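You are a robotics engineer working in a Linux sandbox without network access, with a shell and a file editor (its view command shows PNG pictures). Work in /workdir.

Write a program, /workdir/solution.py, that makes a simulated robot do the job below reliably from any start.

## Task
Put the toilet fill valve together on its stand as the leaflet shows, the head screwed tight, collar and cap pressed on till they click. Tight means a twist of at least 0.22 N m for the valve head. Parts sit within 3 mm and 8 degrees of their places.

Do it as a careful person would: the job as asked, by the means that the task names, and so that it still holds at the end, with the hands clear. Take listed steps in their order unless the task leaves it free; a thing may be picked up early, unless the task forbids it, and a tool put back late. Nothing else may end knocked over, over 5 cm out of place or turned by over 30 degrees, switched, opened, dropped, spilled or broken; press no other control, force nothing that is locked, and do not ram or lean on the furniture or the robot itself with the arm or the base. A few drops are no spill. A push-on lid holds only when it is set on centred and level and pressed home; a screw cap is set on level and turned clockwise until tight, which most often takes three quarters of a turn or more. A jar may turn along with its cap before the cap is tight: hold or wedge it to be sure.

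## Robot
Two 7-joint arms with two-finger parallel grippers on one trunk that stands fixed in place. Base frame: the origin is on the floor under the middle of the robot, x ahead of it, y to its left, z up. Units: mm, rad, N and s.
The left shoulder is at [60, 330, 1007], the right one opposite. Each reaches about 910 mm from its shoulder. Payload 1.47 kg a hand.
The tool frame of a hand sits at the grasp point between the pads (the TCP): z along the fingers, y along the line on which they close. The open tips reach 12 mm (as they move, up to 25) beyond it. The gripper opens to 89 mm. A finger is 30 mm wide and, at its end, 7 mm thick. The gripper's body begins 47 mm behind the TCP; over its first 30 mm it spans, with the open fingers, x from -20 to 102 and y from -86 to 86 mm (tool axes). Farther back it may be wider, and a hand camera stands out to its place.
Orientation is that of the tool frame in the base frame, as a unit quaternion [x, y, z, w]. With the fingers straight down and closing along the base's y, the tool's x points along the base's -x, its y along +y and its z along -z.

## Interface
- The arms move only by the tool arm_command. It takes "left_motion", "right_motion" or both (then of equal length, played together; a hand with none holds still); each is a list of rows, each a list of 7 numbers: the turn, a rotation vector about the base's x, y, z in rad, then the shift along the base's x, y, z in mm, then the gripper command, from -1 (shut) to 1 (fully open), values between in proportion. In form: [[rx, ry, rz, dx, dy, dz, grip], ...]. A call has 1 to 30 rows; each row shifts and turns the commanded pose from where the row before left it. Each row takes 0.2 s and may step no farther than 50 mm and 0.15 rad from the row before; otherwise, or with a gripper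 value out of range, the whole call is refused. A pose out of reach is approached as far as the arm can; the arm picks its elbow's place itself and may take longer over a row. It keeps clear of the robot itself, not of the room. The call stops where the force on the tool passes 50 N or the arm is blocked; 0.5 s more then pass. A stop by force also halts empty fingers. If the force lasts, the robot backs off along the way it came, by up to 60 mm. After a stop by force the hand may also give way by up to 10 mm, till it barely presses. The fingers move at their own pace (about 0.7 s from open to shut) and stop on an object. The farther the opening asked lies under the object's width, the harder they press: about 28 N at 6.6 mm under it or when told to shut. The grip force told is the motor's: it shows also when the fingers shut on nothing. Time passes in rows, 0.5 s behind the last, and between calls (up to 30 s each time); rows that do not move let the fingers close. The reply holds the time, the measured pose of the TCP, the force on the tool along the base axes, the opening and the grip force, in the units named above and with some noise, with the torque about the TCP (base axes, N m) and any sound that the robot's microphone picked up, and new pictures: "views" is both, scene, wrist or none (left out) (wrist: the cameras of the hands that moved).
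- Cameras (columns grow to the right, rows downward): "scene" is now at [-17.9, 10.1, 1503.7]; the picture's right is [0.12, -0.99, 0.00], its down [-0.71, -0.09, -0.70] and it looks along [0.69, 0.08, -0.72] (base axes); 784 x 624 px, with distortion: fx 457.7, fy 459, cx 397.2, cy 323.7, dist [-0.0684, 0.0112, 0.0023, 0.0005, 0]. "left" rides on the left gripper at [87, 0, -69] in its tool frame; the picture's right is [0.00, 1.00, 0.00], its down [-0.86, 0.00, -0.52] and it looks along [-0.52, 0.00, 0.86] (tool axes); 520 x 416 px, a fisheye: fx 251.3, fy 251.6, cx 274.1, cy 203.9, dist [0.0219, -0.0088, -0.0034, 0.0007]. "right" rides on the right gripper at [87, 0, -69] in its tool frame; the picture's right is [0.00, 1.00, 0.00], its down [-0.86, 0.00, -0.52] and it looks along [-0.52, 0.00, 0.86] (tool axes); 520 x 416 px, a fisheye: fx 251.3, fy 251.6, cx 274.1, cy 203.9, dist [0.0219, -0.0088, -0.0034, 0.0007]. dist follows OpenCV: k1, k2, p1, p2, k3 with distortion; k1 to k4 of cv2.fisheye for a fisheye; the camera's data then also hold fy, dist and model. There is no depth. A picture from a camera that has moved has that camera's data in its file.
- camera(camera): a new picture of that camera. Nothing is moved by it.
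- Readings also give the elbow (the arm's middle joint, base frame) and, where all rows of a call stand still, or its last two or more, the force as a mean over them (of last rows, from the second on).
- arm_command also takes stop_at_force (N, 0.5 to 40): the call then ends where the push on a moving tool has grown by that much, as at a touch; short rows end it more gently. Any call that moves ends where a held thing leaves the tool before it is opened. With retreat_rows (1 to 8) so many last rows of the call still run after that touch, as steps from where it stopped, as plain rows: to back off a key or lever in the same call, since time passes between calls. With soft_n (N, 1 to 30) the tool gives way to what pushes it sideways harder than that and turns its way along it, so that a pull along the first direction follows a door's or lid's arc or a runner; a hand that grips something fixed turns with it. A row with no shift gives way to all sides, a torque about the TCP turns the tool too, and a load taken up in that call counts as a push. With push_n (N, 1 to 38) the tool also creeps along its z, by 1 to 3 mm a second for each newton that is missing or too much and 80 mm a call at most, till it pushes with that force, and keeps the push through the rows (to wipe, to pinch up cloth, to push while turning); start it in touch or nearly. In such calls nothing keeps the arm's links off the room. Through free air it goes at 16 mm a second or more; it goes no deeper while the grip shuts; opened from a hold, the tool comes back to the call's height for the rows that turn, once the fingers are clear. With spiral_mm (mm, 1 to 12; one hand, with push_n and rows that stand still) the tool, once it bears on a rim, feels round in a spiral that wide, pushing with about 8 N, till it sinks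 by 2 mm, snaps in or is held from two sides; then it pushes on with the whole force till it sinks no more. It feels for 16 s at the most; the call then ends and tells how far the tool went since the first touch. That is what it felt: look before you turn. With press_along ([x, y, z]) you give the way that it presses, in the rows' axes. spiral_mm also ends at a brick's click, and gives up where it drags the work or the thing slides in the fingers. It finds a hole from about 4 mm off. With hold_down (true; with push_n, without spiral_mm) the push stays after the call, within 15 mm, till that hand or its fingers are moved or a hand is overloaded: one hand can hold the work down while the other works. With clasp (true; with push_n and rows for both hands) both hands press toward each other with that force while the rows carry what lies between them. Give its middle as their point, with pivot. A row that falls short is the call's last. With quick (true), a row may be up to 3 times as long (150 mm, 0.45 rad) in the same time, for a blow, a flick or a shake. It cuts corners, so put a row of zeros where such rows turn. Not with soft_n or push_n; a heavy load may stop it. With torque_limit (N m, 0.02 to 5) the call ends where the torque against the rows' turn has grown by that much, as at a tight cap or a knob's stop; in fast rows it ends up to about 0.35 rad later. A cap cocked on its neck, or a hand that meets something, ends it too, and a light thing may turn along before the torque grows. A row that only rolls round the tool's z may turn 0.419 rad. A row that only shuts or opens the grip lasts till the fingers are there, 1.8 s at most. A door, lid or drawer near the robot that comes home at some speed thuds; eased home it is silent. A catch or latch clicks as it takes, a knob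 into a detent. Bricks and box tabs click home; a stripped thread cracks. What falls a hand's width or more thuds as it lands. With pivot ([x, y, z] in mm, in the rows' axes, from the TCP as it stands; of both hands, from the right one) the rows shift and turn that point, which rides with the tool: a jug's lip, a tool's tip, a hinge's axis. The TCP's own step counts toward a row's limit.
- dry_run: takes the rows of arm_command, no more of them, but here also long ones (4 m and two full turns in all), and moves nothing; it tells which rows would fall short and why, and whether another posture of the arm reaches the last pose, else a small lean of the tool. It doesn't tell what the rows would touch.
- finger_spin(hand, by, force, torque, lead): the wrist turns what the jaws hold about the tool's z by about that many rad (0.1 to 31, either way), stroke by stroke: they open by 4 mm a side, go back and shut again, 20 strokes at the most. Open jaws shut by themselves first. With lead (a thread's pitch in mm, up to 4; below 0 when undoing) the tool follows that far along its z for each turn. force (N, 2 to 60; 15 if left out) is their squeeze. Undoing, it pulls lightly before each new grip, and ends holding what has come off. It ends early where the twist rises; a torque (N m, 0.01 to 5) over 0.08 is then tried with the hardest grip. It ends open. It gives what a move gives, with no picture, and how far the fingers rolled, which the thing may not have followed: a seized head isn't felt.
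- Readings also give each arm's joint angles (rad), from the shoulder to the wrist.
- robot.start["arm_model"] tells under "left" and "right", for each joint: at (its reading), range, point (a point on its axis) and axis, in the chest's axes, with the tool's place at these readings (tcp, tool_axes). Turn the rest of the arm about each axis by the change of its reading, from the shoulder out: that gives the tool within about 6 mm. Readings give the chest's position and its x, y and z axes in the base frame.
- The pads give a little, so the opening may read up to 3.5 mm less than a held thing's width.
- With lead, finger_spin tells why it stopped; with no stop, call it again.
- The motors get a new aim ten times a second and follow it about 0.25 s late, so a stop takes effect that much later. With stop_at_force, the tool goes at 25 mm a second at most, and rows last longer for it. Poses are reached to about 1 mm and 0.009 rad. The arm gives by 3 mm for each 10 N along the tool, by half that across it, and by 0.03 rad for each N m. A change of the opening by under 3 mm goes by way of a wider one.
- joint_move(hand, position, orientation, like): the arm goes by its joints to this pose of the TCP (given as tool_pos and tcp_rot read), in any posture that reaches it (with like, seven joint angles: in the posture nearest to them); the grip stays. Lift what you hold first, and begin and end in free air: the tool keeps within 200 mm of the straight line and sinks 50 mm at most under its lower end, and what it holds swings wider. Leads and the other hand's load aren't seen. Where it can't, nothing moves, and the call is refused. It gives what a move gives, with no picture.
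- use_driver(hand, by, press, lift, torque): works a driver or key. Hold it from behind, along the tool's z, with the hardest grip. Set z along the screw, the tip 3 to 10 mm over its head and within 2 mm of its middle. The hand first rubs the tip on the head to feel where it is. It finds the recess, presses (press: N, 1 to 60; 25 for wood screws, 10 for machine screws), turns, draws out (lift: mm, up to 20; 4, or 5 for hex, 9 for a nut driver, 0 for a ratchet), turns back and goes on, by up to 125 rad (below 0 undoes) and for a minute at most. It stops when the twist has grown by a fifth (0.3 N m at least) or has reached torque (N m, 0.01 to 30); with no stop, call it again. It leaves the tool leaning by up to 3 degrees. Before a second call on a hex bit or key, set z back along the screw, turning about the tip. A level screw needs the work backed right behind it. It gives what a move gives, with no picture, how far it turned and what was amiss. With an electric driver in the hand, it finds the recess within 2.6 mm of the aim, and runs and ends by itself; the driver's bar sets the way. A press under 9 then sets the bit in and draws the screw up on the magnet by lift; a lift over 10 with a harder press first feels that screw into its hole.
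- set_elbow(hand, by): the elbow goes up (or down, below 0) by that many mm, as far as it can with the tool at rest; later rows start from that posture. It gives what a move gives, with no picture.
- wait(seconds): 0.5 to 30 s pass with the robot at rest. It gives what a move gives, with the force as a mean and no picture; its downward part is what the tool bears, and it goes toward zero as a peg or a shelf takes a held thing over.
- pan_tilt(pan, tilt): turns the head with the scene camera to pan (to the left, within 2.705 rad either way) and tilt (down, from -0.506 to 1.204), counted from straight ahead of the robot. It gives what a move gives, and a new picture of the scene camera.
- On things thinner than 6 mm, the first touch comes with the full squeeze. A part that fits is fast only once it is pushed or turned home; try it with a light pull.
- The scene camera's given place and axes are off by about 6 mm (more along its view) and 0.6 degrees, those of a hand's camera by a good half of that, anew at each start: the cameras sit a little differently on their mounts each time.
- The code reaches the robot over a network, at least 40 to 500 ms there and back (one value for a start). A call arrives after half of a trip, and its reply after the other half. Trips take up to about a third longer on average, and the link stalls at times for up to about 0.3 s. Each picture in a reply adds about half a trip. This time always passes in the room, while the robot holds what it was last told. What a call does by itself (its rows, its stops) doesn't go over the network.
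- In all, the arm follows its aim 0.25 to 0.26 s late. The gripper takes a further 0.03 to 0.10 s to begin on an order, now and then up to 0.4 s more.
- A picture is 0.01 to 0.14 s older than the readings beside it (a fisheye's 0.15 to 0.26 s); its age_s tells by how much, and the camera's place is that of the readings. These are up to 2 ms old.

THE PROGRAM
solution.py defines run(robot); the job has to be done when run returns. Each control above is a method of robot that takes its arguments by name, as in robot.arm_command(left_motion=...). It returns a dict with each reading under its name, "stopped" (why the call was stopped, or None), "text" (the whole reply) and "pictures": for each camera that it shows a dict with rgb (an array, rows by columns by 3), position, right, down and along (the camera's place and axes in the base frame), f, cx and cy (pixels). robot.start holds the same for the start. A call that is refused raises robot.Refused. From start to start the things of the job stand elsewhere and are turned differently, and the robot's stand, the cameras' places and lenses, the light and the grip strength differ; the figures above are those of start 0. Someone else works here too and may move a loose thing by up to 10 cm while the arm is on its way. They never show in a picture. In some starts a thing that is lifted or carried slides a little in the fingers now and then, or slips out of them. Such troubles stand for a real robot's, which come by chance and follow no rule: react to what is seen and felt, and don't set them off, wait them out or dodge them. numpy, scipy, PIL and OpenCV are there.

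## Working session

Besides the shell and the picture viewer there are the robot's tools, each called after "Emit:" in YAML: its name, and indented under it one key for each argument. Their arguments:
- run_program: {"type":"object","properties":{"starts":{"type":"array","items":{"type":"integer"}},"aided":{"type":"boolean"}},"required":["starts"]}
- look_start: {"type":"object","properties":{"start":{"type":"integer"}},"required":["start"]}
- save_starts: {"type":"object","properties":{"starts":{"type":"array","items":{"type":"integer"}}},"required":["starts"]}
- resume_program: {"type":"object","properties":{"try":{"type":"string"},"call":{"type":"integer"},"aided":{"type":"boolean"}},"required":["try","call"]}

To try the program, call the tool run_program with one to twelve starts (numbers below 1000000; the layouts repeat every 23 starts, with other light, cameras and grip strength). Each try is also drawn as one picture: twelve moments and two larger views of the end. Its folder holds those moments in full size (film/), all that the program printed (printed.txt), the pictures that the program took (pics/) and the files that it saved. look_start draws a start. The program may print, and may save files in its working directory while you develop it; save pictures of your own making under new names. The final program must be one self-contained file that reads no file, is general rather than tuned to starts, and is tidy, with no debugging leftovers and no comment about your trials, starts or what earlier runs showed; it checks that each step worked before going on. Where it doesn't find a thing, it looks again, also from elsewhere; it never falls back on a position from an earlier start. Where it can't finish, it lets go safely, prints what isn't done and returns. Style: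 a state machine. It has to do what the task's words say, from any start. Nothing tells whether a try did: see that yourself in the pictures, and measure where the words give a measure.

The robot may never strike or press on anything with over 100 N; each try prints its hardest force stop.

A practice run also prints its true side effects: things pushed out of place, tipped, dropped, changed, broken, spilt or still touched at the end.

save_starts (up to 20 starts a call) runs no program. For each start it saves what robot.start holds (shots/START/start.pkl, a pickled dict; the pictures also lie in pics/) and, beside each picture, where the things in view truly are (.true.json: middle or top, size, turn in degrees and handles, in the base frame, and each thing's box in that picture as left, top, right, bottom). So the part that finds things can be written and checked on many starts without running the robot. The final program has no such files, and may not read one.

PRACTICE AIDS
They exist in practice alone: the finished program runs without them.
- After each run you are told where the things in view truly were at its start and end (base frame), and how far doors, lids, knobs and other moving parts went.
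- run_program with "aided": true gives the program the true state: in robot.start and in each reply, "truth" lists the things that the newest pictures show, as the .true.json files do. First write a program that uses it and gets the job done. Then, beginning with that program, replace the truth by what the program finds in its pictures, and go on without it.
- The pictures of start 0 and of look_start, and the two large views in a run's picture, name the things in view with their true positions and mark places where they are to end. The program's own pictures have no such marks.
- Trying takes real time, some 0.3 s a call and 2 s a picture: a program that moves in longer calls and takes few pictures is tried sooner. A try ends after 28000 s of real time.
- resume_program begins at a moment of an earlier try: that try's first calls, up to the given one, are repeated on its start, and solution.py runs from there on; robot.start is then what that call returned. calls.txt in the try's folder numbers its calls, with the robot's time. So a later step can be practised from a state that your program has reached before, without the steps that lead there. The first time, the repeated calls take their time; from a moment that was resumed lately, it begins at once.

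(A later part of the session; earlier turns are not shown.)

```bash
cd /workdir; cat src/c_view.py src/d_things.py
```

```text
# ---------------------------------------------------------------- pictures

def finger_tip(width):
    """How far the finger tips reach beyond the TCP at an opening."""
    return np.sqrt(55.0 ** 2 - (width / 2 - 8.9) ** 2) - 30.0


def box(xs, ys, zs):
    return np.array(list(product(xs, ys, zs)), float)


def pick_pixels(image, pixels):
    """Values of an image at an array of pixel places."""
    flat = pixels.reshape(len(pixels), -1, 2).astype(np.float32)
    return cv2.remap(image, flat, None, cv2.INTER_LINEAR).reshape(pixels.shape[:-1] + image.shape[2:])


class View:
    """A picture with its camera; mount is the camera's turn and shift from its given place."""

    def __init__(self, picture, mount=np.zeros(6), arm=None):
        self.image = cv2.GaussianBlur(picture["rgb"].astype(np.float32), (0, 0), 0.6)
        self.given = (np.array(picture["position"], float),
                      np.array([picture["right"], picture["down"], picture["along"]], float))
        self.focal = np.array([picture["f"], picture.get("fy", picture["f"])])
        self.centre = np.array([picture["cx"], picture["cy"]])
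        self.dist = np.array(picture.get("dist", np.zeros(5)), float)
        self.fisheye = picture.get("model") == "fisheye"
        self.remount(mount)
        self.free = self.free_pixels(arm)

    def remount(self, mount):
        place, axes = self.given
        self.place, self.axes = place + mount[3:] @ axes, turn(mount[:3]) @ axes

    def project(self, points):
        local = (points - self.place) @ self.axes.T
        flat, k = local[..., :2], self.dist
        if self.fisheye:
            angle = np.arctan2(np.linalg.norm(flat, axis=-1), local[..., 2])[..., None]
            flat = unit(flat) * angle * np.polyval([*k[3::-1], 1], angle ** 2)
        else:
            flat = np.clip(flat / np.maximum(local[..., 2:], 1.0), -2, 2)
            square = np.sum(flat ** 2, axis=-1, keepdims=True)
            skew = k[[3, 2]]
            flat = flat * (np.polyval([k[4], k[1], k[0], 1], square) + 2 * (flat @ skew)[..., None]) + square * skew
        return flat * self.focal + self.centre

    def free_pixels(self, arm):
        """One where the picture shows the room, not the lens's rim or the camera's own hand."""
        free = np.zeros(self.image.shape[:2], np.float32)
        free[3:-3, 3:-3] = 1
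        if self.fisheye:
            rows, columns = np.indices(free.shape)
            free[np.hypot(columns - self.centre[0], rows - self.centre[1]) > 1.05 * self.focal[0]] = 0
        if arm is not None:
            half, tip = arm.width / 2, finger_tip(arm.width)
            finger = box((-16, 16), (half - 0.5, half + 13), (tip + 1, tip - 40))
            link = np.r_[box((-18, 18), (half - 6, half + 18), (tip - 34,)), box((-18, 18), (0, 90), (-62,))]
            for corners in (finger, finger * [1, -1, 1], link, link * [1, -1, 1], box((-20, 29), (-55, 55), (-45, -90))):
                between = np.linspace(corners[:, None], corners[None], 7).reshape(-1, 3)
                pixels = self.project(between @ arm.rot.T + arm.place)
                cv2.fillConvexPoly(free, cv2.convexHull(pixels.round().astype(np.int32)), 0)
        return free


# ---------------------------------------------------------------- round things and their outlines

class Shape:
    """A solid of revolution: its section as (radius, height) corners, and the corners that show as rims."""

    def __init__(self, section, rims):
        self.section, self.rims = np.array(section, float), np.array(rims, float)
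        self.radius, self.height = self.section.max(0)
        self.solid = np.zeros((int(self.height * 4) + 9, int(self.radius * 4) + 9), np.uint8)
        cv2.fillPoly(self.solid, [(self.section * 4 + [0, 4]).round().astype(np.int32)], 1)
        self.solid = cv2.erode(self.solid, np.ones((5, 5), np.uint8))

    def holds(self, points):
        """Which of these points, in the shape's own frame, lie inside it."""
        column = np.minimum(np.hypot(points[..., 0], points[..., 1]) * 4, self.solid.shape[1] - 1)
        row = np.clip(points[..., 2] * 4 + 4.5, 0, self.solid.shape[0] - 1)
        return self.solid[row.astype(int), column.astype(int)] > 0


@dataclass
class Body:
    """A shape with the middle of its foot at a place, its axis along the last column of rot."""
    shape: Shape
    foot: np.ndarray
    rot: np.ndarray = field(default_factory=lambda: np.eye(3))

    def world(self, points):
        return points @ self.rot.T + self.foot

    def hides(self, points, eye):
        """Which of these points it hides from an eye."""
        ways, size = unit(eye - points), np.hypot(self.shape.radius, self.shape.height / 2)
        nearest = np.sum((self.world(UP * self.shape.height / 2) - points) * ways, 1, keepdims=True)
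        first, last = np.maximum(nearest - size, 0.5), np.maximum(nearest + size, 0.5)
        depths = first + (last - first) * np.linspace(0, 1, int(40 + size / 2)) ** 1.5
        rays = points[:, None] + ways[:, None] * depths[..., None]
        return self.shape.holds((rays - self.foot) @ self.rot).any(1)

    def outline(self, view, others=()):
        """Visible points of the rims in the body's own frame, the rims' normals in the picture, the rims' numbers."""
        angles = np.linspace(0, 2 * np.pi, 60, endpoint=False)
        ring = np.c_[np.cos(angles), np.sin(angles), 0 * angles]
        points = np.concatenate([ring * radius + UP * height for radius, height in self.shape.rims])
        pixels = view.project(self.world(points))
        along = unit(view.project(self.world(points + 0.01 * np.cross(UP, points))) - pixels)
        seen = pick_pixels(view.free, pixels) > 0.99
        for body in (self, *others):
            seen &= ~body.hides(self.world(points), view.place)
        return points[seen], along[seen, ::-1] * [1, -1], np.flatnonzero(seen) // len(ring)


def contrast(view, pixels, normals):
    """Change of colour across a line through each pixel, as a share of the brightness there."""
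    ahead, behind = (pick_pixels(view.image, pixels + side * normals) for side in (0.6, -0.6))
    return np.linalg.norm(ahead - behind, axis=-1) / np.sqrt(60 * (ahead + behind).mean(-1) + 600)


def nearest_edges(view, pixels, normals, reach):
    """The edge near each pixel along its normal, and a weight for it."""
    offsets = np.arange(-reach - 0.5, reach + 0.6, 0.5)
    steps = contrast(view, pixels[:, None] + normals[:, None] * offsets[:, None], normals[:, None])
    before, middle, after = steps[:, :-2], steps[:, 1:-1], steps[:, 2:]
    peaks = middle * (middle >= before) * (middle > after) * np.exp(-(offsets[1:-1] / reach) ** 2)
    best = np.arange(len(pixels)), peaks.argmax(1)
    bend = np.minimum(before + after - 2 * middle, -1e-6)[best]
    found = offsets[1:-1][best[1]] + np.clip(0.25 * (before - after)[best] / bend, -0.25, 0.25)
    weights = np.clip((middle[best] - 0.025) / 0.1, 0, 1) * (peaks[best] > 0)
    return pixels + normals * found[:, None], weights


def edge_score(view, body, others=()):
    """How well a body's outline lies on edges, from 0 to 1."""
    points, normals, _ = body.outline(view, others)
    if len(points) < 12:
        return 0.0
    return float(nearest_edges(view, view.project(body.world(points)), normals, 1.5)[1].mean())


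def best_shift(view, bodies, others, reach):
    """The level shift of these bodies, up to reach, that lays their outlines best on edges."""
    outlines = [body.outline(view, [b for b in (*bodies, *others) if b is not body]) for body in bodies]
    points = np.concatenate([body.world(outline[0]) for body, outline in zip(bodies, outlines)])
    normals = np.concatenate([outline[1] for outline in outlines])
    if len(points) < 12:
        return np.zeros(3)
    steps = np.linspace(-reach, reach, 2 * int(min(reach * 1.5, 20)) + 1)
    shifts = box(steps, steps, [0])
    pixels = view.project(points + shifts[:, None])
    scores = np.tanh(contrast(view, pixels, normals) / 0.12) * pick_pixels(view.free, pixels)
    return shifts[scores.mean(1).argmax()]


def softened(misses):
    """Misses in pixels, scaled for a least-squares fit so that the large ones count for little."""
    return 0.5 * np.sign(misses) * np.sqrt(np.log1p((misses / 0.4) ** 2))


def fit_outlines(arrange, slack, others=()):
    """Fits parameters, each expected within its slack of zero, so that outlines lie on edges.

    arrange(parameters) gives a list of (view, bodies). Returns the parameters and
    the share of the outlines that found an edge.
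    """
    slack = np.asarray(slack, float)
    values, support = np.zeros(len(slack)), 0.0

    def sightings(parameters):
        return [(view, body, bodies) for view, bodies in arrange(parameters) for body in bodies]

    def misses(parameters):
        return [np.sum((view.project(body.world(points)) - edges) * normals, 1)
                for (view, body, _), (points, normals, edges, _) in zip(sightings(parameters), matches)]

    for reach in (3.0, 2.0, 1.5, 1.5):
        matches = []
        for view, body, bodies in sightings(values):
            points, normals, _ = body.outline(view, [b for b in (*bodies, *others) if b is not body])
            found = nearest_edges(view, view.project(body.world(points)), normals, reach) if len(points) else (normals, [])
            matches.append((points, normals, *found))
        weights = np.concatenate([match[3] for match in matches])
        if weights.sum() < 10:
            return values, 0.0
        values = least_squares(lambda v: np.r_[softened(np.concatenate(misses(v)) * weights), v / slack],
                               values, x_scale=slack, max_nfev=12).x
        support = float(np.mean((np.abs(np.concatenate(misses(values))) < 0.8) & (weights > 0.15)))
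    return values, support


# ---------------------------------------------------------------- the things of the job

@dataclass(eq=False)
class Kind:
    """What a thing looks like and, for a part, how it is held and where it goes."""
    name: str
    shape: Shape
    colour: tuple       # log brightness, red over green and blue over green, against the table
    face: tuple         # inner radius, outer radius and height of the face that shows from above
    width: float = 0    # between the pads
    low: float = 0      # the fingers' lowest corner, above the foot
    entry: float = 0    # height of the foot above the table where the part meets the stack
    rest: float = 0     # where it comes to rest by itself
    seat: float = 0     # where it is home
    fixing: str = ""

    @property
    def ring(self):
        return self.entry - self.rest > 50

    @property
    def face_points(self):
        inner, outer, height = self.face
        return np.array([heading(a) * r + UP * height for a in np.arange(0, 6.2, 0.4) for r in np.linspace(inner, outer, 3)])


STAND = Kind("stand",
             Shape([(0, 0), (58, 0), (58, 13), (54, 20), (11.8, 20), (11.8, 165), (7.2, 165), (7.2, 141), (0, 141)],
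                   [(58, 0), (58, 13.2), (11.9, 165), (7.2, 165)]),
             (-0.62, -0.17, 0.15), (30, 54, 20))
HOLDER = Kind("filter holder", Shape([(0, 0), (31, 0), (31, 17), (0, 17)], []), (-0.35, 0.23, -0.37), (9, 21, 17))
WASHER = Kind("cone washer",
              Shape([(12.5, 0), (22, 0), (22, 6.5), (16.5, 14), (12.5, 14)],
                    [(21.8, 0), (21.8, 6.5), (12.5, 14), (12.5, 0)]),
              (-1.25, 0.01, 0.0), (13, 21, 10), width=43, low=2, entry=165, rest=20, seat=20)
COLLAR = Kind("lock collar",
              Shape([(12.3, 0), (19.5, 0), (19.5, 16), (12.3, 16)], [(19.5, 16), (12.3, 16)]),
              (0.17, -0.01, 0.01), (13.5, 18.5, 16), width=38.5, low=2.5, entry=165, rest=37, seat=35, fixing="click")
CUP = Kind("float cup",
           Shape([(13, 0), (27.4, 0), (27.4, 49.6), (15, 50), (13, 48)], [(27.4, 49.6), (12.9, 48), (27.4, 0), (13, 0)]),
           (-0.27, 0.22, -0.72), (16, 26, 50), width=54, low=20, entry=165, rest=51, seat=51)
FILTER = Kind("inlet filter",
              Shape([(0, 0), (6.3, 0), (6.3, 20), (10.2, 20), (10.2, 29), (0, 29)], [(10.2, 28.7), (10, 20)]),
              (-0.44, -0.52, 0.07), (0, 8.5, 29), width=20.4, low=21.5, entry=165, rest=145, seat=145)
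HEAD = Kind("valve head",
            Shape([(0, 0), (22, 0), (22, 20), (23.5, 23), (18.5, 28), (18.8, 34), (15, 34), (15, 28), (0, 28)],
                  [(23.5, 23), (18.8, 33.7), (15, 33.7), (22, 0), (2.9, 28.3)]),
            (-0.57, -0.04, 0.09), (0, 20, 29), width=46, low=8, entry=165, rest=158, seat=152, fixing="screw")
SEAL = Kind("valve seal",
            Shape([(0, 0), (14, 0), (14, 2.5), (6, 2.5), (6, 17), (0, 17)], [(13.9, 2), (5.6, 16)]),
            (-1.09, 0.84, -0.10), (0, 11.5, 4), width=12.6, low=7.5, entry=186, rest=180, seat=180)
CAP = Kind("valve cap",
           Shape([(0, 0), (23.7, 0), (23.7, 24.5), (14, 27), (0, 28)], [(23.6, 24.5), (23.8, 0)]),
           (-0.61, 0.30, 0.53), (0, 21, 26), width=47.5, low=8, entry=186, rest=177, seat=176, fixing="click")
PARTS = (WASHER, COLLAR, CUP, FILTER, HEAD, SEAL, CAP)     # in the leaflet's order
THINGS = (STAND, HOLDER) + PARTS
CELL = 2.5


def annulus(inner, outer):
    steps = np.arange(-int(outer / CELL) - 1, int(outer / CELL) + 2) * CELL
    radii = np.hypot(steps[:, None], steps)
    kernel = np.clip((outer - radii) / CELL + 0.5, 0, 1) * np.clip((radii - inner) / CELL + 0.5 + (inner == 0), 0, 1)
    return (kernel / kernel.sum()).astype(np.float32)


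class Colours:
    """A picture's colours as they differ from the table's, which is sampled at the given places."""

    def __init__(self, view, table_places):
        log = np.log(view.image + 8)
        tone = np.dstack([log.mean(2), log[..., 0] - log[..., 1], log[..., 2] - log[..., 1]])
        pixels = view.project(table_places)
        samples = pick_pixels(tone, pixels)[pick_pixels(view.free, pixels) > 0.99]
        if len(samples) < 30:
            samples = tone[::16, ::16][view.free[::16, ::16] > 0]
        near = np.linalg.norm((samples[:, None] - samples[::5]) / [0.15, 0.03, 0.03], axis=2) < 1
        tone -= np.median(samples[near[:, near.sum(0).argmax()]], 0)
        plain = (np.abs(tone[..., 1:]) < 0.05).all(2) & (np.abs(tone[..., 0] + 0.1) < 0.35)
        weight = plain * view.free
        light = cv2.blur(weight * tone[..., 0], (61, 61)) / (cv2.blur(weight, (61, 61)) + 0.02)
        tone[..., 0] -= np.minimum(light, 0.08)
        self.view, self.table = view, weight * (np.abs(tone[..., 0] + 0.1) < 0.18)
        odds = {kind: self.odds(tone, kind.colour) for kind in THINGS}
        total = sum(odds.values()) + sum(self.odds(tone, (shade, 0, 0)) for shade in (-0.03, -0.25, -0.5)) + 0.01
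        self.likeness = {kind: (odds[kind] / total * view.free).astype(np.float32) for kind in THINGS}

    @staticmethod
    def odds(tone, colour):
        vivid = np.hypot(*colour[1:])
        spread = [0.03 + 0.2 * abs(colour[0]) + 0.2 * vivid, 0.03 + 0.17 * vivid, 0.03 + 0.17 * vivid]
        misfit = (tone - np.float32(colour)) / np.float32(spread)
        return np.exp(-0.5 * np.einsum("ijk,ijk->ij", misfit, misfit))

    def shares(self, kind, foot):
        """How much plain table shows where this thing's face would be, and how much of that is in view."""
        pixels = self.view.project(foot + kind.face_points)
        table = pick_pixels(self.table, pixels) * (1 - pick_pixels(self.likeness[kind], pixels))
        return table.mean(), pick_pixels(self.view.free, pixels).mean()

    def shown(self, kind, body, others):
        """How much the visible part of a body's face has the colour of its kind."""
        points = body.world(kind.face_points)
        pixels = self.view.project(points)
        seen = pick_pixels(self.view.free, pixels) > 0.99
        for other in others:
            seen &= ~other.hides(points, self.view.place)
        return np.sum(pick_pixels(self.likeness[kind], pixels) * seen) / max(seen.sum(), 10)

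    def spots(self, kind, middle, reach):
        """Where, within reach of a place on the table, this kind of thing shows: (score, foot), best first."""
        inner, outer, height = kind.face
        steps = np.arange(-reach - 2 * outer, reach + 2 * outer, CELL)
        feet = box(steps, steps, [0]).reshape(len(steps), -1, 3) + middle
        pixels = self.view.project(feet + UP * height)
        like, table, free = (pick_pixels(image, pixels) for image in (self.likeness[kind], self.table, self.view.free))
        face, around = annulus(inner, outer), annulus(kind.shape.radius + 6, kind.shape.radius + 20)
        seen = np.maximum(cv2.filter2D(free, -1, around), 0.5)
        score = cv2.filter2D(like, -1, face) - cv2.filter2D(like, -1, around) / seen
        score *= np.clip(cv2.filter2D(table, -1, around) / seen / 0.6, 0.2, 1)
        peaks = (score > 0.15) & (score == cv2.dilate(score, np.ones((13, 13))))
        return sorted(zip(score[peaks].tolist(), feet[peaks]), key=lambda spot: -spot[0])[:4]
```

```bash
cd /workdir; cat src/e_world.py
```

```text
# ---------------------------------------------------------------- where things are

@dataclass(eq=False)
class Guess:
    foot: np.ndarray
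    evidence: float


class World:
    """What is known of the table, the loose things on it and the stack on the stand."""

    def __init__(self, pan):
        self.table = 740.0      # a usual table, until the hand cameras have measured it
        self.ahead = pan
        self.guesses = {kind: [] for kind in THINGS}
        self.vacated = []       # where parts stood before they were taken
        self.stack = {}         # the parts on the stand, with the heights of their feet

    def best(self, kind):
        return max(self.guesses[kind], key=lambda guess: guess.evidence, default=None)

    def where(self, kind):
        best = self.best(kind)
        return at_height(best.foot, self.table) if best and best.evidence > 0.25 else None

    def loose(self):
        places = {kind: self.where(kind) for kind in THINGS if kind not in self.stack}
        return {kind: foot for kind, foot in places.items() if foot is not None}

    def spread(self):
        """Places on the table where things stand or stood."""
        return np.array([self.middle(), *self.loose().values(), *self.vacated])

    def note(self, kind, foot):
        self.guesses[kind] = [] if foot is None else [Guess(foot, 1.5)]

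    def doubt(self, kind):
        """Drops the best guess at where a thing is."""
        self.guesses[kind] = [guess for guess in self.guesses[kind] if guess is not self.best(kind)]

    def middle(self):
        stand = self.where(STAND)
        return heading(self.ahead) * 700 + UP * self.table if stand is None else stand

    def stack_bodies(self, foot):
        return [Body(STAND.shape, foot)] + [Body(kind.shape, foot + UP * height) for kind, height in self.stack.items()]

    def stack_height(self):
        return max([STAND.shape.height] + [height + kind.shape.height for kind, height in self.stack.items()])

    def colours(self, view):
        around = bearing((0, 0), self.middle()) + np.linspace(-0.45, 0.45, 30)
        return Colours(view, np.array([heading(a) * d + UP * self.table for a in around for d in range(580, 800, 18)]))

    def observe(self, view, kinds, held=(), rough=False):
        """Weighs a picture's evidence on where these things are, and tells which of them it shows.

        A rough picture only adds hints.
        """
        colours, shown = self.colours(view), []
        for kind in kinds:
            guesses, sightings = self.guesses[kind], self.sightings(colours, kind, held)
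            seen_again = []
            for score, foot in sightings:
                near = [guess for guess in guesses if apart(guess.foot, foot) < (40 if rough else 14)]
                if not near:
                    near = [Guess(foot, 0.0)]
                    guesses += near
                elif not rough and score > min(0.35, near[0].evidence / 2):
                    near[0].foot = foot
                near[0].evidence = min(near[0].evidence + score * (0.6 if rough else 1), 2.0)
                seen_again.append(near[0])
            if rough:
                continue
            best = max([score for score, _ in sightings], default=0)
            for guess in guesses:
                if guess not in seen_again:
                    table, free = colours.shares(kind, at_height(guess.foot, self.table))
                    if table > 0.8:
                        guess.evidence = 0
                    elif free > 0.8 and best > 0.4:
                        guess.evidence = min(guess.evidence, best / 2)
            guesses[:] = [guess for guess in guesses if guess.evidence > 0]
            if self.best(kind) in seen_again:
                shown.append(kind)
        return shown

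    def sightings(self, colours, kind, held):
        """Places with a thing's colour, scored by how well its outline fits there."""
        found = []
        for score, foot in colours.spots(kind, self.middle(), 560):
            if kind is STAND:
                foot, support = locate(colours.view, self.stack_bodies(foot), held, 12)
                score *= np.sqrt(support)
            elif kind is not HOLDER:
                foot, support = locate(colours.view, [Body(kind.shape, foot)], held, 5)
                score *= support
            if score > 0.12:
                found.append((score, foot))
        return found

    def height_on_stand(self, view, kind):
        """How high a part sits on the stand, if it shows there; the stand's place is refined as well."""
        colours, foot = self.colours(view), self.where(STAND)

        def bodies(shift, height):
            stack = {**self.stack, kind: height}
            return [Body(each.shape, foot + shift + UP * z) for each, z in {STAND: 0, **stack}.items()]

        shift = best_shift(view, bodies(0, kind.seat)[:-1], bodies(0, kind.seat)[-1:], 5)
        scores = {}
        for height in np.arange(kind.seat, kind.entry + 3, 2.0):
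            *below, part = bodies(shift, height)
            scores[height] = colours.shown(kind, part, below) * edge_score(view, part, below)
        height = max(scores, key=scores.get)
        values, _ = fit_outlines(lambda v: [(view, bodies(shift + [*v[:2], 0], height + v[2]))], [3, 3, 3])
        if scores[height] < 0.12:
            return None
        self.note(STAND, foot + shift + [*values[:2], 0])
        return height + values[2]


def locate(view, bodies, others, reach):
    """Slides upright bodies together over the table till their outlines fit; gives the first one's foot."""
    def moved(shift):
        return [Body(body.shape, body.foot + shift, body.rot) for body in bodies]

    rough = best_shift(view, bodies, others, reach)
    fine, support = fit_outlines(lambda v: [(view, moved(rough + [*v, 0]))], [4, 4], others)
    return bodies[0].foot + rough + [*fine, 0], support


def fit_held(view, body, hinge):
    """Where a held part is in the picture: it may have shifted, and pivoted about the line between the pads."""
    def posed(v):
        rot = turn(hinge * v[3])
        middle = body.world(UP * body.shape.height / 2)
        return Body(body.shape, middle + v[:3] + rot @ (body.foot - middle), rot @ body.rot)

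    rough = np.r_[best_shift(view, [body], (), 3), 0]
    fine, support = fit_outlines(lambda v: [(view, [posed(rough + v)])], [1.5, 1.5, 0.5, 0.004])
    return posed(rough + fine), support


def calibrate(views, foot, bodies_at, table_slack):
    """A hand camera's true mount and the stand's foot, from pictures of the stand; also the misfit in pixels."""
    sightings = []
    for view in views:
        near, _ = locate(view, bodies_at(foot), (), 14)

        def posed(v):
            rot = turn([v[3], v[4], 0])
            return [Body(body.shape, near + v[:3] + rot @ (body.foot - near), rot) for body in bodies_at(near)]

        bodies = posed(fit_outlines(lambda v: [(view, posed(v))], [6, 6, 8, 0.02, 0.02])[0])
        outlines = [body.outline(view, [b for b in bodies if b is not body])[0] for body in bodies]
        points = np.concatenate([plain.world(points) for plain, points in zip(bodies_at(np.zeros(3)), outlines)])
        seen = np.concatenate([body.world(points) for body, points in zip(bodies, outlines)])
        sightings.append((view, points, view.project(seen)))

    def misses(v):
        for view in views:
            view.remount(v[:6])
        return np.concatenate([(view.project(points + foot + v[6:]) - pixels).ravel() / np.sqrt(len(points))
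                               for view, points, pixels in sightings])

    slack = np.array([0.006] * 3 + [3.0] * 3 + [30, 30, table_slack])
    best = least_squares(lambda v: np.r_[misses(v) * 2.5, v / slack], np.zeros(9), x_scale=slack).x
    return best[:6], foot + best[6:], np.linalg.norm(misses(best)) / np.sqrt(len(views))
```

```bash
cd /workdir; cat src/f_plan.py
```

```text
# ---------------------------------------------------------------- planning

RING_TILT = 1.1     # flat enough for the hand camera to pass the tube on the way down
TILTS = {1.1: 0.0, 0.85: 0.3, 0.6: 1.0, 0.3: 1.5, 0.0: 2.0}     # with their costs
PLAY = 14           # the fingers open by this much more than a part is wide
HIGH = 270          # above the table, a height from which the hand can go anywhere


def filled(corners, count=5):
    """Points spread over a solid with these corners."""
    return np.unique(np.linspace(corners[:, None], corners[None], count).reshape(-1, 3).round(), axis=0)


def hand_points(width):
    """Points of the hand, in the tool's frame, at an opening."""
    half, tip = width / 2, finger_tip(width)
    knuckle = (54 + 0.37 * width, -46 - 0.28 * width)
    finger = np.r_[filled(box((-15, 15), (half, half + 7), (tip, tip - 12)), 3),
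                   filled(box((-15, 15), (half, half + 13), (tip - 12, tip - 42)), 3),
                   filled(np.r_[box((-15, 15), (half + 13,), (tip - 42,)), box((-9, 9), knuckle[:1], knuckle[1:])])]
    shell = np.r_[box((-24, 24), (-48, 48), (-47,)), box((-36, 36), (-42, 42), (-150,))]
    return np.r_[finger, finger * [1, -1, 1], filled(shell, 9), filled(box((-55,), (-17, 17), (-84, -120))),
                 filled(box((72, 102), (-17, 17), (-62, -100)), 3)]


def link_balls(arm, q):
    """Middles and radii of balls that cover the arm from the elbow to the flange."""
    tcp, tool, points, axes = arm.chain.forward(q)
    along, wrist, elbow, across = tool[:, :, 2], points[:, 5], points[:, 3], axes[:, 5]
    middles = [tcp - 170 * along, tcp - 225 * along, wrist - 15 * along, wrist + 65 * across, wrist - 65 * across]
    middles += [wrist + share * (elbow - wrist) for share in (0.3, 0.55, 0.8, 1.0)]
    return np.stack(middles, 1), np.array([42, 48, 52, 45, 45, 70, 90, 100, 100])


def grasp_offset(kind, tilt):
    """How far the part's axis is ahead of the TCP, and its foot below it."""
    tip = finger_tip(kind.width)
    ahead = max(0.0, tip * np.sin(tilt) - 15 * np.cos(tilt) - 3)
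    return ahead, kind.low + tip * np.cos(tilt) + 15 * np.sin(tilt)


@dataclass
class Hold:
    """One way to come at a part or at the stand."""
    arm: Arm
    tilt: float
    azimuth: float
    cost: float

    @property
    def rot(self):
        return attitude(self.azimuth, self.tilt)

    def tcp(self, kind, foot):
        ahead, below = grasp_offset(kind, self.tilt)
        return foot - heading(self.azimuth) * ahead + UP * below


class Planner:
    """Finds ways for the hands that keep clear of the things, the other arm and the room."""

    def __init__(self, world, arms):
        self.world, self.arms = world, arms

    def other(self, arm):
        return next(each for each in self.arms if each is not arm)

    def obstacles(self, without=(), berth=0):
        """Upright cylinders as x, y, radius, top."""
        rows = [(0, 0, 0, -1e3)]
        for kind, foot in self.world.loose().items():
            if kind is STAND and kind not in without:
                rows += [(*foot[:2], 58, foot[2] + 20), (*foot[:2], 28 + berth, foot[2] + self.world.stack_height())]
            elif kind not in without:
                rows.append((*foot[:2], kind.shape.radius, foot[2] + kind.shape.height))
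        return np.array(rows)

    def known_room(self):
        """The edges of the ground plan that the trunk and the things span: no wall stands in it."""
        corners = [arm.shoulder[:2] * scale for arm in self.arms for scale in ([1, 1], [-1, 0.9])]
        return ConvexHull(np.r_[corners, self.world.spread()[:, :2]]).equations

    def clearance(self, arm, q, width, obstacles, load=None):
        """The least gap between the arm and anything else, in each posture."""
        tcp, tool, joints, _ = arm.chain.forward(q)
        hand = hand_points(width)
        if load is not None:
            hand = np.r_[hand, load.world(box(*[(-load.shape.radius, load.shape.radius)] * 2, (0,)) * 0.8)]
        balls, radii = link_balls(arm, q)
        points = np.concatenate([hand @ tool.transpose(0, 2, 1) + tcp[:, None], balls], 1)
        sizes = np.r_[np.zeros(len(hand)), radii]
        beside = apart(points[:, :, None], obstacles) - obstacles[:, 2]
        above = points[:, :, 2:] - obstacles[:, 3]
        gaps = np.hypot(np.maximum(beside, 0), np.maximum(above, 0)) + np.minimum(np.maximum(beside, above), 0)
        other = self.other(arm)
        idle, idle_radii = link_balls(other, other.idle[None])
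        idle, idle_radii = np.r_[idle[0], idle[0, :1] - 100 * UP], np.r_[idle_radii, 110]
        to_other = np.linalg.norm(points[:, :, None] - idle, axis=3) - idle_radii
        room = self.known_room()
        to_room = 45 - (joints[:, [3, 5], :2] @ room[:, :2].T + room[:, 2]).max((1, 2))
        to_table = (balls[..., 2] - radii).min(1) - self.world.table + 5
        return np.min([(np.minimum(gaps.min(2), to_other.min(2)) - sizes).min(1),
                       np.where(to_room > 20, np.inf, to_room - 20), to_table], 0)

    def holds(self, kind, foot, arm, tilts, without):
        """For each tilt, the best way for an arm to hold a part with its foot at a place."""
        radial = bearing(arm.shoulder, foot)
        ways = [Hold(arm, tilt, radial + swerve, TILTS[tilt] / 2 + 3 * abs(swerve) * (0.3 + tilt))
                for tilt in tilts for swerve in np.arange(-4, 5) * (0.13 if tilt > 0.5 else 0.3)]
        rots, lows = [way.rot for way in ways], np.array([way.tcp(kind, foot) for way in ways])
        highs = lows + UP * np.maximum(self.world.table + HIGH - lows[:, 2:], 40)
        (low, low_easy), (high, high_easy) = (arm.chain.inverse(places, rots) for places in (lows, highs))
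        straight = np.array([way.azimuth == radial for way in ways])
        bent = (low[:, 5] * high[:, 5] > 0) & (np.minimum(abs(low[:, 5]), abs(high[:, 5])) > 0.25)
        obstacles = self.obstacles(without)
        gaps = np.minimum(*(self.clearance(arm, q, kind.width + PLAY, obstacles) for q in (low, high)))
        strain = np.maximum(1.2 - np.minimum(low[:, 3], high[:, 3]), 0)
        best = {}
        for way, good, gap, extra in zip(ways, low_easy & high_easy & (straight | bent), gaps, strain):
            way.cost += 0.25 * max(16 - gap, 0) + 3 * extra
            if good and gap > 4 and (way.tilt not in best or way.cost < best[way.tilt].cost):
                best[way.tilt] = way
        return best

    def picks(self, kind, foot, tilts=tuple(TILTS)):
        return {(arm, tilt): way for arm in self.arms for tilt, way in self.holds(kind, foot, arm, tilts, [kind]).items()}

    def fittings(self, kind):
        seat = self.world.where(STAND) + UP * kind.rest
        tilts = (RING_TILT,) if kind.ring else tuple(TILTS)
        return {(arm, tilt): way for arm in self.arms
                for tilt, way in self.holds(kind, seat, arm, tilts, [kind, STAND]).items()}

    @staticmethod
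    def pair(takes, gives):
        """The cheapest two holds with the same arm and tilt, or None."""
        pairs = [(takes[key], gives[key]) for key in takes if key in gives]
        return min(pairs, key=lambda pair: pair[0].cost + pair[1].cost + 0.5 * pair[0].arm.parked, default=None)

    def free_spots(self, kind, near):
        """Empty places among the things, where the table must be; those near a place first."""
        feet = self.world.spread()[:, :2]
        edges = ConvexHull(feet, qhull_options="QJ").equations
        spots = box(*[np.arange(low, high, 20) for low, high in zip(feet.min(0), feet.max(0))], [self.world.table])
        others = self.obstacles([kind])
        gaps = (apart(spots[:, None], others) - others[:, 2]).min(1) - kind.shape.radius
        good = ((spots[:, :2] @ edges[:, :2].T + edges[:, 2]).max(1) < 0) & (gaps > 25)
        order = np.argsort((apart(spots, near) - 3 * np.minimum(gaps, 70))[good])
        return spots[good][order]

    def relay(self, kind, takes, gives):
        """Holds and a spot to put the part down on, from where it can go to the stand; or None."""
        for spot in self.free_spots(kind, self.world.where(kind))[:120:2]:
            there = self.picks(kind, spot)
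            first, second = self.pair(takes, there), self.pair(there, gives)
            if first and second:
                return (*first, spot)
        return None

    def outermost(self, arm):
        """The place among the things that lies farthest out on this arm's side."""
        return max(self.world.spread(), key=lambda foot: bearing(arm.shoulder, foot) * arm.shoulder[1])

    def parking(self, arm):
        azimuth = bearing(arm.shoulder, self.outermost(arm))
        return at_height(arm.shoulder + heading(azimuth) * 420, self.world.table + 410), attitude(azimuth, 0)

    def lookout(self, arm, target):
        """A pose from which the hand camera sees the table round a place."""
        azimuth, reach = bearing(arm.shoulder, target), np.clip(apart(arm.shoulder, target) - 120, 460, 620)
        return at_height(arm.shoulder + heading(azimuth) * reach, self.world.table + HIGH), attitude(azimuth, 0.8)

    def stand_views(self, arm):
        """Poses within reach from which the hand camera sees the stand from different sides."""
        top = self.world.where(STAND) + UP * self.world.stack_height()
        radial = bearing(arm.shoulder, top)
        poses = [(top - heading(radial + swerve) * back + UP * up, attitude(radial + swerve, tilt))
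                 for swerve, tilt, back, up in ((0, 0.4, 120, 70), (0.8, 0.4, 100, 70), (-0.8, 0.4, 100, 70),
                                                (-0.45, 1.0, 60, 55), (0.45, 1.0, 60, 55), (0, 1.1, 40, 45))]
        q, easy = arm.chain.inverse(*zip(*poses))
        good = easy & (self.clearance(arm, q, arm.width, self.obstacles()) > 18)
        return [pose for pose, usable in zip(poses, good) if usable]

    def viewpoint(self, hold, kind):
        """A place short of the stand from which the hand camera sees it past a held part."""
        over = hold.tcp(kind, self.world.where(STAND) + UP * (kind.entry + 20))
        places = over - np.outer((100, 85, 70, 55, 40), heading(hold.azimuth))
        q, easy = hold.arm.chain.inverse(places, [hold.rot] * len(places))
        return places[np.argmax(easy & (self.clearance(hold.arm, q, 89, self.obstacles()) > 18))]

    def stroke(self):
        """The hold on the valve head that leaves the widest turn to both sides, and that turn."""
        foot = self.world.where(STAND) + UP * HEAD.rest
        obstacles, swerves, options = self.obstacles([STAND]), np.arange(-15, 16) * 0.1, []
        for arm, tilt in product(self.arms, (0.0, 0.15, 0.3, 0.45, 0.6, 0.75)):
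            hold = Hold(arm, tilt, bearing(arm.shoulder, foot), 0)
            places = [hold.tcp(HEAD, foot)] * len(swerves)
            q, easy = arm.chain.inverse(places, [turn(UP * swerve) @ hold.rot for swerve in swerves])
            good = easy & (q[:, 3] > 0.75) & (q[:, 5] > 0.3) & (self.clearance(arm, q, HEAD.width + PLAY, obstacles) > 10)
            reach = np.abs(swerves[~good]).min(initial=1.6) - 0.1
            if arm.calibrated and reach > 0.15:
                options.append((reach - tilt - 0.1 * arm.parked, hold, reach))
        if not options:
            raise Trouble("the valve head is out of reach for turning")
        return max(options, key=lambda option: option[0])[1:]

    def way(self, arm, place, rot):
        """The lowest start and end, over the tool and over a place, between which the arm can swing."""
        obstacles = self.obstacles(berth=90)
        for level in self.world.table + np.arange(90, HIGH + 100, 30):
            start, end = (at_height(point, max(point[2], level)) for point in (arm.aim, place))
            q, easy = arm.chain.inverse([start, end], [arm.aim_rot, rot])
            path = np.linspace(q[0] if level > arm.aim[2] else arm.joints, q[1], 16)
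            if easy[1] and self.clearance(arm, path, arm.width, obstacles, arm.load)[1:].min() > 18:
                return start, end
        raise Trouble(f"no free way for the {arm.side} arm")
```

```bash
cd /workdir; cat src/g_job.py; cat devrun.py
```

```text
# ---------------------------------------------------------------- the job

def require(condition, trouble):
    if not condition:
        raise Trouble(trouble)


class Job:
    """The state machine: each state does one step, checks it, and returns the state that follows."""

    def __init__(self, robot):
        self.robot = robot
        self.arms = [Arm(robot, side) for side in ("left", "right")]
        self.world = World(robot.start["head pan, tilt"][0])
        self.planner = Planner(self.world, self.arms)
        self.arm = self.arms[0]         # the arm at work
        self.todo = list(PARTS)
        self.take = self.give = None    # the holds that take the part up and put it down
        self.spot = None                # where it is put down on its way, if it can't go straight to the stand
        self.clicked = False
        self.turned = 0.0

    @property
    def part(self):
        return self.todo[0]

    # ------------------------------------------------------------ moves

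    def free_move(self, stopped):
        require(not stopped, f"the {self.arm.side} arm was stopped: {stopped}")

    def travel(self, arm, place, rot):
        """Up, across by the joints, and carefully down to a pose."""
        start, end = self.planner.way(arm, place, rot)
        arm.parked = False
        if start[2] > arm.aim[2] + 1:
            self.free_move(arm.slide(start, step=15))
        self.free_move(arm.swing(end, rot))
        if end[2] > place[2] + 1:
            self.free_move(arm.slide(place, step=5, stop_at_force=6))

    def park(self, arm):
        if not arm.parked:
            self.travel(arm, *self.planner.parking(arm))
            arm.idle, arm.parked = arm.joints, True

    def go(self, arm, place, rot):
        self.park(self.planner.other(arm))
        self.arm = arm
        self.travel(arm, place, rot)

    def unplaced(self):
        return [kind for kind in THINGS if kind not in self.world.stack]

    # ------------------------------------------------------------ finding things

    def begin(self):
        self.world.observe(View(self.robot.start["pictures"]["scene"]), THINGS, rough=True)
        for arm in self.arms:
            self.free_move(arm.swing(*self.planner.parking(arm)))
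            arm.idle, arm.parked = arm.joints, True
        return self.search

    def search(self):
        """Looks over the table with the head's camera, then with each hand's from two places."""
        for arm in self.arms:
            self.park(arm)
        self.world.observe(View(self.robot.camera(camera="scene")["pictures"]["scene"]), self.unplaced(), rough=True)
        for arm in self.arms:
            arm.open_to(89)
            for target in (self.planner.outermost(arm), self.world.middle()):
                self.go(arm, *self.planner.lookout(arm, target))
                self.world.observe(arm.look(), self.unplaced())
            if self.world.where(STAND) is not None and not arm.calibrated:
                self.calibrate_hand(arm)
        require(self.world.where(STAND) is not None, "the stand is not to be seen")
        require(self.world.where(self.part) is not None, f"the {self.part.name} is not to be seen")
        return self.choose

    def calibrate_hand(self, arm):
        """Finds how a hand's camera sits on its mount, and the table's height, from views of the stand."""
        poses, views = self.planner.stand_views(arm), []
        if len(poses) < 3:
            return
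        for pose in poses:
            self.go(arm, *pose)
            views.append(arm.look())
        table_known = any(each.calibrated for each in self.arms)
        mount, foot, misfit = calibrate(views, self.world.where(STAND), self.world.stack_bodies, 1 if table_known else 20)
        require(misfit < 1, "the views of the stand disagree")
        arm.mount, arm.calibrated, self.world.table = mount, True, foot[2]
        self.world.note(STAND, foot)

    # ------------------------------------------------------------ taking a part up

    def plan(self):
        foot = self.world.where(self.part)
        takes, gives = self.planner.picks(self.part, foot), self.planner.fittings(self.part)
        direct = self.planner.pair(takes, gives)
        way = (*direct, None) if direct else self.planner.relay(self.part, takes, gives)
        require(way, f"the {self.part.name} is out of reach")
        self.take, self.give, self.spot = way

    def choose(self):
        if not self.todo:
            return self.finish
        if self.world.where(self.part) is None or self.world.where(STAND) is None:
            return self.search
        self.plan()
        return self.approach

    def approach(self):
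        """Goes over the part and looks whether it and its neighbours are still where they were."""
        before, arm = self.take, self.take.arm
        over = at_height(before.tcp(self.part, self.world.where(self.part)), self.world.table + 200)
        self.go(arm, over, before.rot)
        arm.open_to(89)
        if self.part not in self.world.observe(arm.look(), self.unplaced()):
            self.world.doubt(self.part)
            return self.choose
        if self.world.where(STAND) is None:
            return self.search
        self.plan()
        same = self.take.arm is arm and self.take.tilt == before.tilt and abs(self.take.azimuth - before.azimuth) < 0.06
        if same and apart(over, self.take.tcp(self.part, self.world.where(self.part))) < 25:
            return self.grasp
        return self.approach

    def grasp(self):
        part, arm = self.part, self.arm
        foot = self.world.where(part)
        self.free_move(arm.slide(at_height(self.take.tcp(part, foot), arm.aim[2]), self.take.rot))
        arm.open_to(part.width + PLAY)
        self.free_move(arm.slide(self.take.tcp(part, foot) + UP * 38, step=5, stop_at_force=5))
        if part not in self.world.observe(arm.look(), [part]) or apart(foot, self.world.where(part)) > 8:
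            return self.choose
        foot = self.world.where(part)
        self.close_on(self.take, foot)
        self.world.vacated.append(foot)
        self.world.note(part, None)
        self.free_move(arm.slide(arm.aim + UP * 50, step=10))
        self.check_grip()
        return self.offer if self.spot is None else self.set_down

    def close_on(self, hold, foot):
        """Lowers the open fingers round the part, which stands upright with its foot at a place, and shuts them."""
        arm, place = self.arm, hold.tcp(self.part, foot)
        self.free_move(arm.slide(at_height(place, arm.aim[2])))
        if arm.slide(place + UP, step=4, stop_at_force=4):
            require(arm.place[2] < place[2] + 3, f"a finger met something beside the {self.part.name}")
            place = at_height(place, arm.place[2] + 1)
        arm.trim(place, (1.5, 1.5, 0.9))
        arm.open_to(0)
        across = arm.rot[:, 1]
        arm.carry(Body(self.part.shape, foot - across * ((foot - arm.place) @ across)))
        self.check_grip()

    def check_grip(self):
        require(abs(self.arm.width - self.part.width) < 4, f"the {self.part.name} is not in the fingers as it should be")

    def let_go(self):
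        """Takes the weight off, opens the fingers and lifts them clear."""
        arm = self.arm
        arm.relax()
        arm.open_to(self.part.width + PLAY)
        arm.load = None

    def set_down(self):
        """Puts the part on a free spot of the table, to be taken up anew."""
        arm, part = self.arm, self.part
        place = self.give.tcp(part, self.spot)
        self.go(arm, place + UP * 30, self.give.rot)
        self.check_grip()
        arm.slide(place - UP * 6, step=3, stop_at_force=4)
        foot = arm.carried().foot
        self.let_go()
        self.free_move(arm.slide(arm.aim + UP * 60, step=10))
        self.world.note(part, foot)
        return self.choose

    # ------------------------------------------------------------ putting it on the stand

    def offer(self):
        """Brings the part before the stand and measures both in one picture."""
        arm, world = self.arm, self.world
        stand = world.where(STAND)
        self.go(arm, self.planner.viewpoint(self.give, self.part), self.give.rot)
        view = arm.look()
        self.check_grip()
        body, support = fit_held(view, arm.carried(), arm.rot[:, 1])
        require(support > 0.4, f"the {self.part.name} has moved in the fingers")
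        arm.carry(body)
        foot, support = locate(view, world.stack_bodies(stand), [body], 8)
        if support > 0.45:
            world.note(STAND, foot)
            return self.insert
        require(STAND in world.observe(view, [STAND], [body]), "the stand is not where it was")
        self.give = self.planner.fittings(self.part).get((arm, self.give.tilt))
        require(self.give, "the stand has been moved out of reach")
        return self.offer

    def tcp_for(self, height):
        """The place of the tool that has the held part on the stand's axis, its foot at a height."""
        return self.world.where(STAND) + UP * height - self.arm.rot @ self.arm.load.foot

    def foot_height(self):
        return self.arm.carried().foot[2] - self.world.table

    def insert(self):
        """Feels the part onto the stack and lowers it till it rests."""
        arm, part = self.arm, self.part
        self.free_move(arm.slide(at_height(self.tcp_for(0), arm.aim[2]), step=15))
        over = self.tcp_for(part.entry + 3.5)
        self.free_move(arm.slide(arm.aim + over - arm.place, step=5, stop_at_force=5))
        arm.trim(over, (0.6, 0.6, 1.5))
        arm.slide(arm.aim - UP * 9, step=1.5, stop_at_force=4)
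        self.check_grip()
        if self.foot_height() > part.entry - 3:
            self.feel_round()
        if part.ring:
            arm.slide(arm.aim - UP * (self.foot_height() - part.rest - 6), step=5, stop_at_force=8)
        arm.slide(arm.aim - UP * (self.foot_height() - part.rest + 7), step=1.5, stop_at_force=4)
        require(self.foot_height() < part.rest + 3, f"the {part.name} sticks")
        return self.press if part.fixing == "click" else self.release

    def feel_round(self):
        """Slides the part lightly over the rim in a spiral till it sinks in."""
        arm = self.arm
        middle = arm.aim - UP * 4
        spiral = [middle + heading(angle) * 0.19 * angle for angle in np.sqrt(np.arange(1, 61) * 9.5)]
        for first in range(0, len(spiral), 4):
            arm.play([np.r_[0, 0, 0, shift] for shift in np.diff([arm.aim, *spiral[first:first + 4]], axis=0)])
            if self.foot_height() < self.part.entry - 3:
                arm.slide(at_height(arm.place, arm.aim[2]))
                return
        raise Trouble(f"the {self.part.name} does not go on")

    def press(self):
        """Presses the held part home till it clicks."""
        arm = self.arm
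        for force in (10, 20, 28):
            if "snap" not in arm.heard:
                arm.slide(arm.aim - UP * force, step=1.5, stop_at_force=force)
        self.clicked = "snap" in arm.heard
        return self.release

    def release(self):
        arm = self.arm
        self.let_go()
        arm.heard = ""
        self.world.stack[self.part] = self.part.rest
        viewpoint = self.planner.viewpoint(self.give, self.part)
        self.free_move(arm.slide(at_height(arm.aim, viewpoint[2] + 10), step=10))
        self.free_move(arm.slide(viewpoint))
        return self.inspect

    def inspect(self):
        """Looks whether the part sits where it belongs."""
        part = self.part
        height = self.world.height_on_stand(self.arm.look(), part)
        require(height is not None, f"the {part.name} is not on the stand")
        self.world.stack[part] = height
        if part.fixing == "screw":
            require(height < part.rest + 3, f"the {part.name} sits too high")
            return self.grip_head
        require(abs(height - part.seat) < (7 if part.ring else 3.5), f"the {part.name} is not home")
        require(self.clicked or not part.fixing, f"the {part.name} has not clicked")
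        return self.next_part

    def next_part(self):
        part = self.todo.pop(0)
        self.world.stack[part], self.clicked = part.seat, False
        return self.choose

    # ------------------------------------------------------------ screwing the head on

    def grip_head(self):
        """Brings the open fingers over the head, turned as far back as they go."""
        hold, self.sweep = self.planner.stroke()
        self.give = Hold(hold.arm, hold.tilt, hold.azimuth + self.sweep, 0)
        foot = self.world.where(STAND) + UP * self.world.stack[HEAD]
        self.go(hold.arm, hold.tcp(HEAD, foot) + UP * 45, hold.rot)
        self.arm.open_to(HEAD.width + PLAY)
        self.free_move(self.arm.slide(self.arm.aim, self.give.rot))
        return self.screw

    def screw(self):
        """One clockwise stroke, bearing down so that the stand does not turn along."""
        arm, world = self.arm, self.world
        height = world.height_on_stand(arm.look(), HEAD)
        require(height is not None, "the valve head is not where it was")
        world.stack[HEAD] = height
        self.close_on(self.give, world.where(STAND) + UP * height)
        level = arm.aim[2]
        arm.slide(arm.aim - UP * 8, step=4)
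        count = int(np.ceil(2 * self.sweep / 0.101))
        stopped = arm.play([np.r_[-UP * 2 * self.sweep / count, 0, 0, 0]] * count, torque_limit=0.3)
        self.turned += (rotvec(self.give.rot @ arm.rot.T)[2] + 0.1) % (2 * np.pi) - 0.1
        tight = bool(stopped) and self.tighten()
        arm.slide(at_height(arm.aim, level))
        self.let_go()
        self.free_move(arm.slide(arm.aim + UP * 45, step=15))
        if tight:
            return self.next_part
        require(self.turned < 40, "the valve head does not get tight")
        self.free_move(arm.slide(arm.aim, self.give.rot))
        return self.screw

    def tighten(self):
        """Bears down harder and twists slowly; tells whether the head then withstands the twist."""
        arm = self.arm
        for _ in range(6):
            if arm.force[2] < 10:
                arm.slide(arm.aim - UP * 3)
                arm.rest()
        for _ in range(8):
            arm.play([np.r_[-UP * 0.02, 0, 0, 0], np.zeros(6)])
            twists = [arm.torque[2]]
            for _ in range(2):
                arm.rest(1)
                twists.append(arm.torque[2])
            if np.mean(twists) > 0.33:
                return True
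        return False

    # ------------------------------------------------------------ the end

    def finish(self):
        for arm in self.arms:
            self.park(arm)
        print("The fill valve is put together.")
        return None


def run(robot):
    state = Job(robot).begin
    while state:
        state = state()
"""development wrapper: logs, saves views and job states; not part of the final program"""
import sys,pickle,io,time,zlib,os,traceback
sys.path.insert(0,'/workdir')
import valve
from valve import *
np.set_printoptions(precision=2,suppress=True,linewidth=220)
KINDS={k.name:k for k in THINGS}; SHAPES={k.name:k.shape for k in THINGS}
TN={'stand':'valve stand'}
class Spy:
    def __init__(s,robot):
        s.r=robot; s.start=robot.start; s.Refused=robot.Refused; s.n=0; s.truth={}; s.fresh={}; s.t=0; s.verbose=True
        s.see(robot.start)
    def see(s,rep):
        if rep.get('truth') is not None and rep.get('pictures'):
            s.fresh={t['name']:t for t in rep['truth']}
            for n,t in s.fresh.items():
                o=s.truth.get(n)
                if o and np.linalg.norm(np.subtract(o['centre'],t['centre'])[:2])>4 and t['centre'][2]<790 or o and n=='valve stand' and apart(o['centre'],t['centre'])>4: print('      [truth] moved',n,o['centre'],'->',t['centre'],'tilt',t['tilt'])
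            s.truth.update(s.fresh)
    def __getattr__(s,name):
        f=getattr(s.r,name)
        def g(**kw):
            s.n+=1
            try: rep=f(**kw)
            except s.Refused as e: print('   REFUSED',name,e); raise
            s.t=rep.get('time',s.t); s.see(rep)
            side=kw.get('hand') or ('left' if 'left_motion' in kw else 'right' if 'right_motion' in kw else None)
            heard=[l for l in rep['text'].split('\n') if l.startswith('heard')]
            if side and side+'_tool_pos' in rep and (s.verbose or rep['stopped'] or heard):
                rows=np.array(kw.get(side+'_motion',[[0]*7]))
                opt={k:v for k,v in kw.items() if k in('stop_at_force','torque_limit','views')}
                print(f"    #{s.n} {s.t:.0f} {side[0]} {name[:1]} d={rows[:,3:6].sum(0).round(1)} r={rows[:,2].sum():.2f} p={rep[side+'_tool_pos']} F={rep.get(side+'_mean force',rep[side+'_force'])} Tz={rep[side+'_wrist_torque'][2]} w={rep[side+'_grip_width']}",*opt.values(),*heard,('STOP '+rep['stopped'][:70]) if rep['stopped'] else '', rep[side+'_joint angles'] if name[0]=='j' else '')
            return rep
        return g
class P(pickle.Pickler):
    def persistent_id(s,o):
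        if isinstance(o,Kind): return ('k',o.name)
        if isinstance(o,Shape): return ('s',[n for n,x in SHAPES.items() if x is o][0])
        if isinstance(o,Spy): return ('r',)
        if isinstance(o,dict) and 'pictures' in o: return ('d',{k:v for k,v in o.items() if k not in('pictures','truth','arm_model')})
class U(pickle.Unpickler):
    spy=None
    def persistent_load(s,i): return KINDS[i[1]] if i[0]=='k' else SHAPES[i[1]] if i[0]=='s' else i[1] if i[0]=='d' else s.spy
def dumps(o): b=io.BytesIO(); P(b).dump(o); return b.getvalue()
def loads(b,spy=None): u=U(io.BytesIO(b)); u.spy=spy; return u.load()
def err(spy,kind,foot,rot=None):
    t=spy.fresh.get(TN.get(kind.name,kind.name))
    if t is None or foot is None: return ''
    c=foot+(np.eye(3) if rot is None else rot)[:,2]*kind.shape.height/2
    return f"err={(c-t['centre']).round(1)} tilt={t['tilt']}"
def instrument(spy,job,log):
    look=Arm.look
    def look2(arm):
        v=look(arm); pic=dict(arm.reply['pictures'][arm.side]); pic['rgb']=cv2.imencode('.png',pic['rgb'])[1]
        log['views'].append(dict(n=spy.n,state=log['now'],pic=pic,side=arm.side,job=dumps(job),truth=spy.fresh)); return v
    Arm.look=look2
    obs=World.observe
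    def obs2(w,view,kinds,*a,**k):
        r=obs(w,view,kinds,*a,**k)
        def d(kk):
            b=w.best(kk); t=spy.truth.get(TN.get(kk.name,kk.name))
            if b is None: return f"{kk.name.split()[-1]}:-"
            return f"{kk.name.split()[-1]}{'*' if kk in r else ''}:{b.evidence:.1f}/"+(f"{apart(b.foot,t['centre']):.0f}" if t else f"{b.foot[0]:.0f},{b.foot[1]:.0f}")
        print('   observe',' '.join(d(kk) for kk in kinds)); return r
    World.observe=obs2
    def wrap(owner,name,fmt):
        if not hasattr(owner,name): return
        f=getattr(owner,name)
        def g(*a,**k):
            r=f(*a,**k); print('  ',name,fmt(r,*a)); return r
        setattr(owner,name,g)
    wrap(valve,'calibrate',lambda r,*a:f"{len(a[0])} views mount={(r[0]*[57.3,57.3,57.3,1,1,1]).round(2)} foot={r[1]} misfit={r[2]:.2f} "+err(spy,STAND,r[1]))
    wrap(valve,'fit_held',lambda r,v,b,*a:f"shift={r[0].foot-b.foot} lean={np.degrees(np.arccos(min(1,r[0].rot[2,2]))):.1f} support={r[1]:.2f} "+err(spy,job.part,r[0].foot,r[0].rot))
    wrap(World,'height_on_stand',lambda r,w,v,k,*a:f"{k.name} {r} stand "+err(spy,STAND,w.where(STAND))+f" true={spy.fresh.get(k.name)}")
    wrap(Job,'plan',lambda r,j:f"{j.part.name} {j.take.arm.side} tilt={j.take.tilt} az={j.take.azimuth:.2f}->{j.give.azimuth:.2f} cost={j.take.cost:.1f}+{j.give.cost:.1f} spot={j.spot}")
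    wrap(Planner,'stroke',lambda r,p:f"{r[0].arm.side} tilt={r[0].tilt} sweep={r[1]:.1f}")
    loc=valve.locate
    def loc2(view,bodies,others,reach):
        r=loc(view,bodies,others,reach)
        if sys._getframe(1).f_code.co_name not in('sightings',): print(f"   locate shift={r[0]-bodies[0].foot} support={r[1]:.2f}",err(spy,STAND,r[0]))
        return r
    valve.locate=loc2
def drive(robot,resume=None,verbose=True,until=None,state=None):
    import importlib
    spy=Spy(robot); spy.verbose=verbose; log=dict(views=[],states={},now='')
    if resume:
        old=pickle.load(open(f'/workdir/runs/{resume[0]}/log.pkl','rb')); name,blob=old['states'][resume[1]]
        job=loads(blob,spy); spy.n=resume[1]; st=getattr(job,state or name)
    else: job=Job(spy); st=job.begin
    instrument(spy,job,log); t0=time.time()
    try:
        while st:
            log['now']=st.__name__; log['states'][spy.n]=log['states'].get(spy.n) or (st.__name__,dumps(job))
            print(f"== {st.__name__} [{job.todo[0].name if job.todo else ''}] call {spy.n} t={spy.t:.0f} real={time.time()-t0:.0f} cpu={time.process_time():.0f}")
            if until and until(job,st.__name__): break
            st=job.step(st) if hasattr(job,'step') else st()
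    except Exception: traceback.print_exc(file=sys.stdout)
    finally: pickle.dump(log,open('log.pkl','wb'))
```

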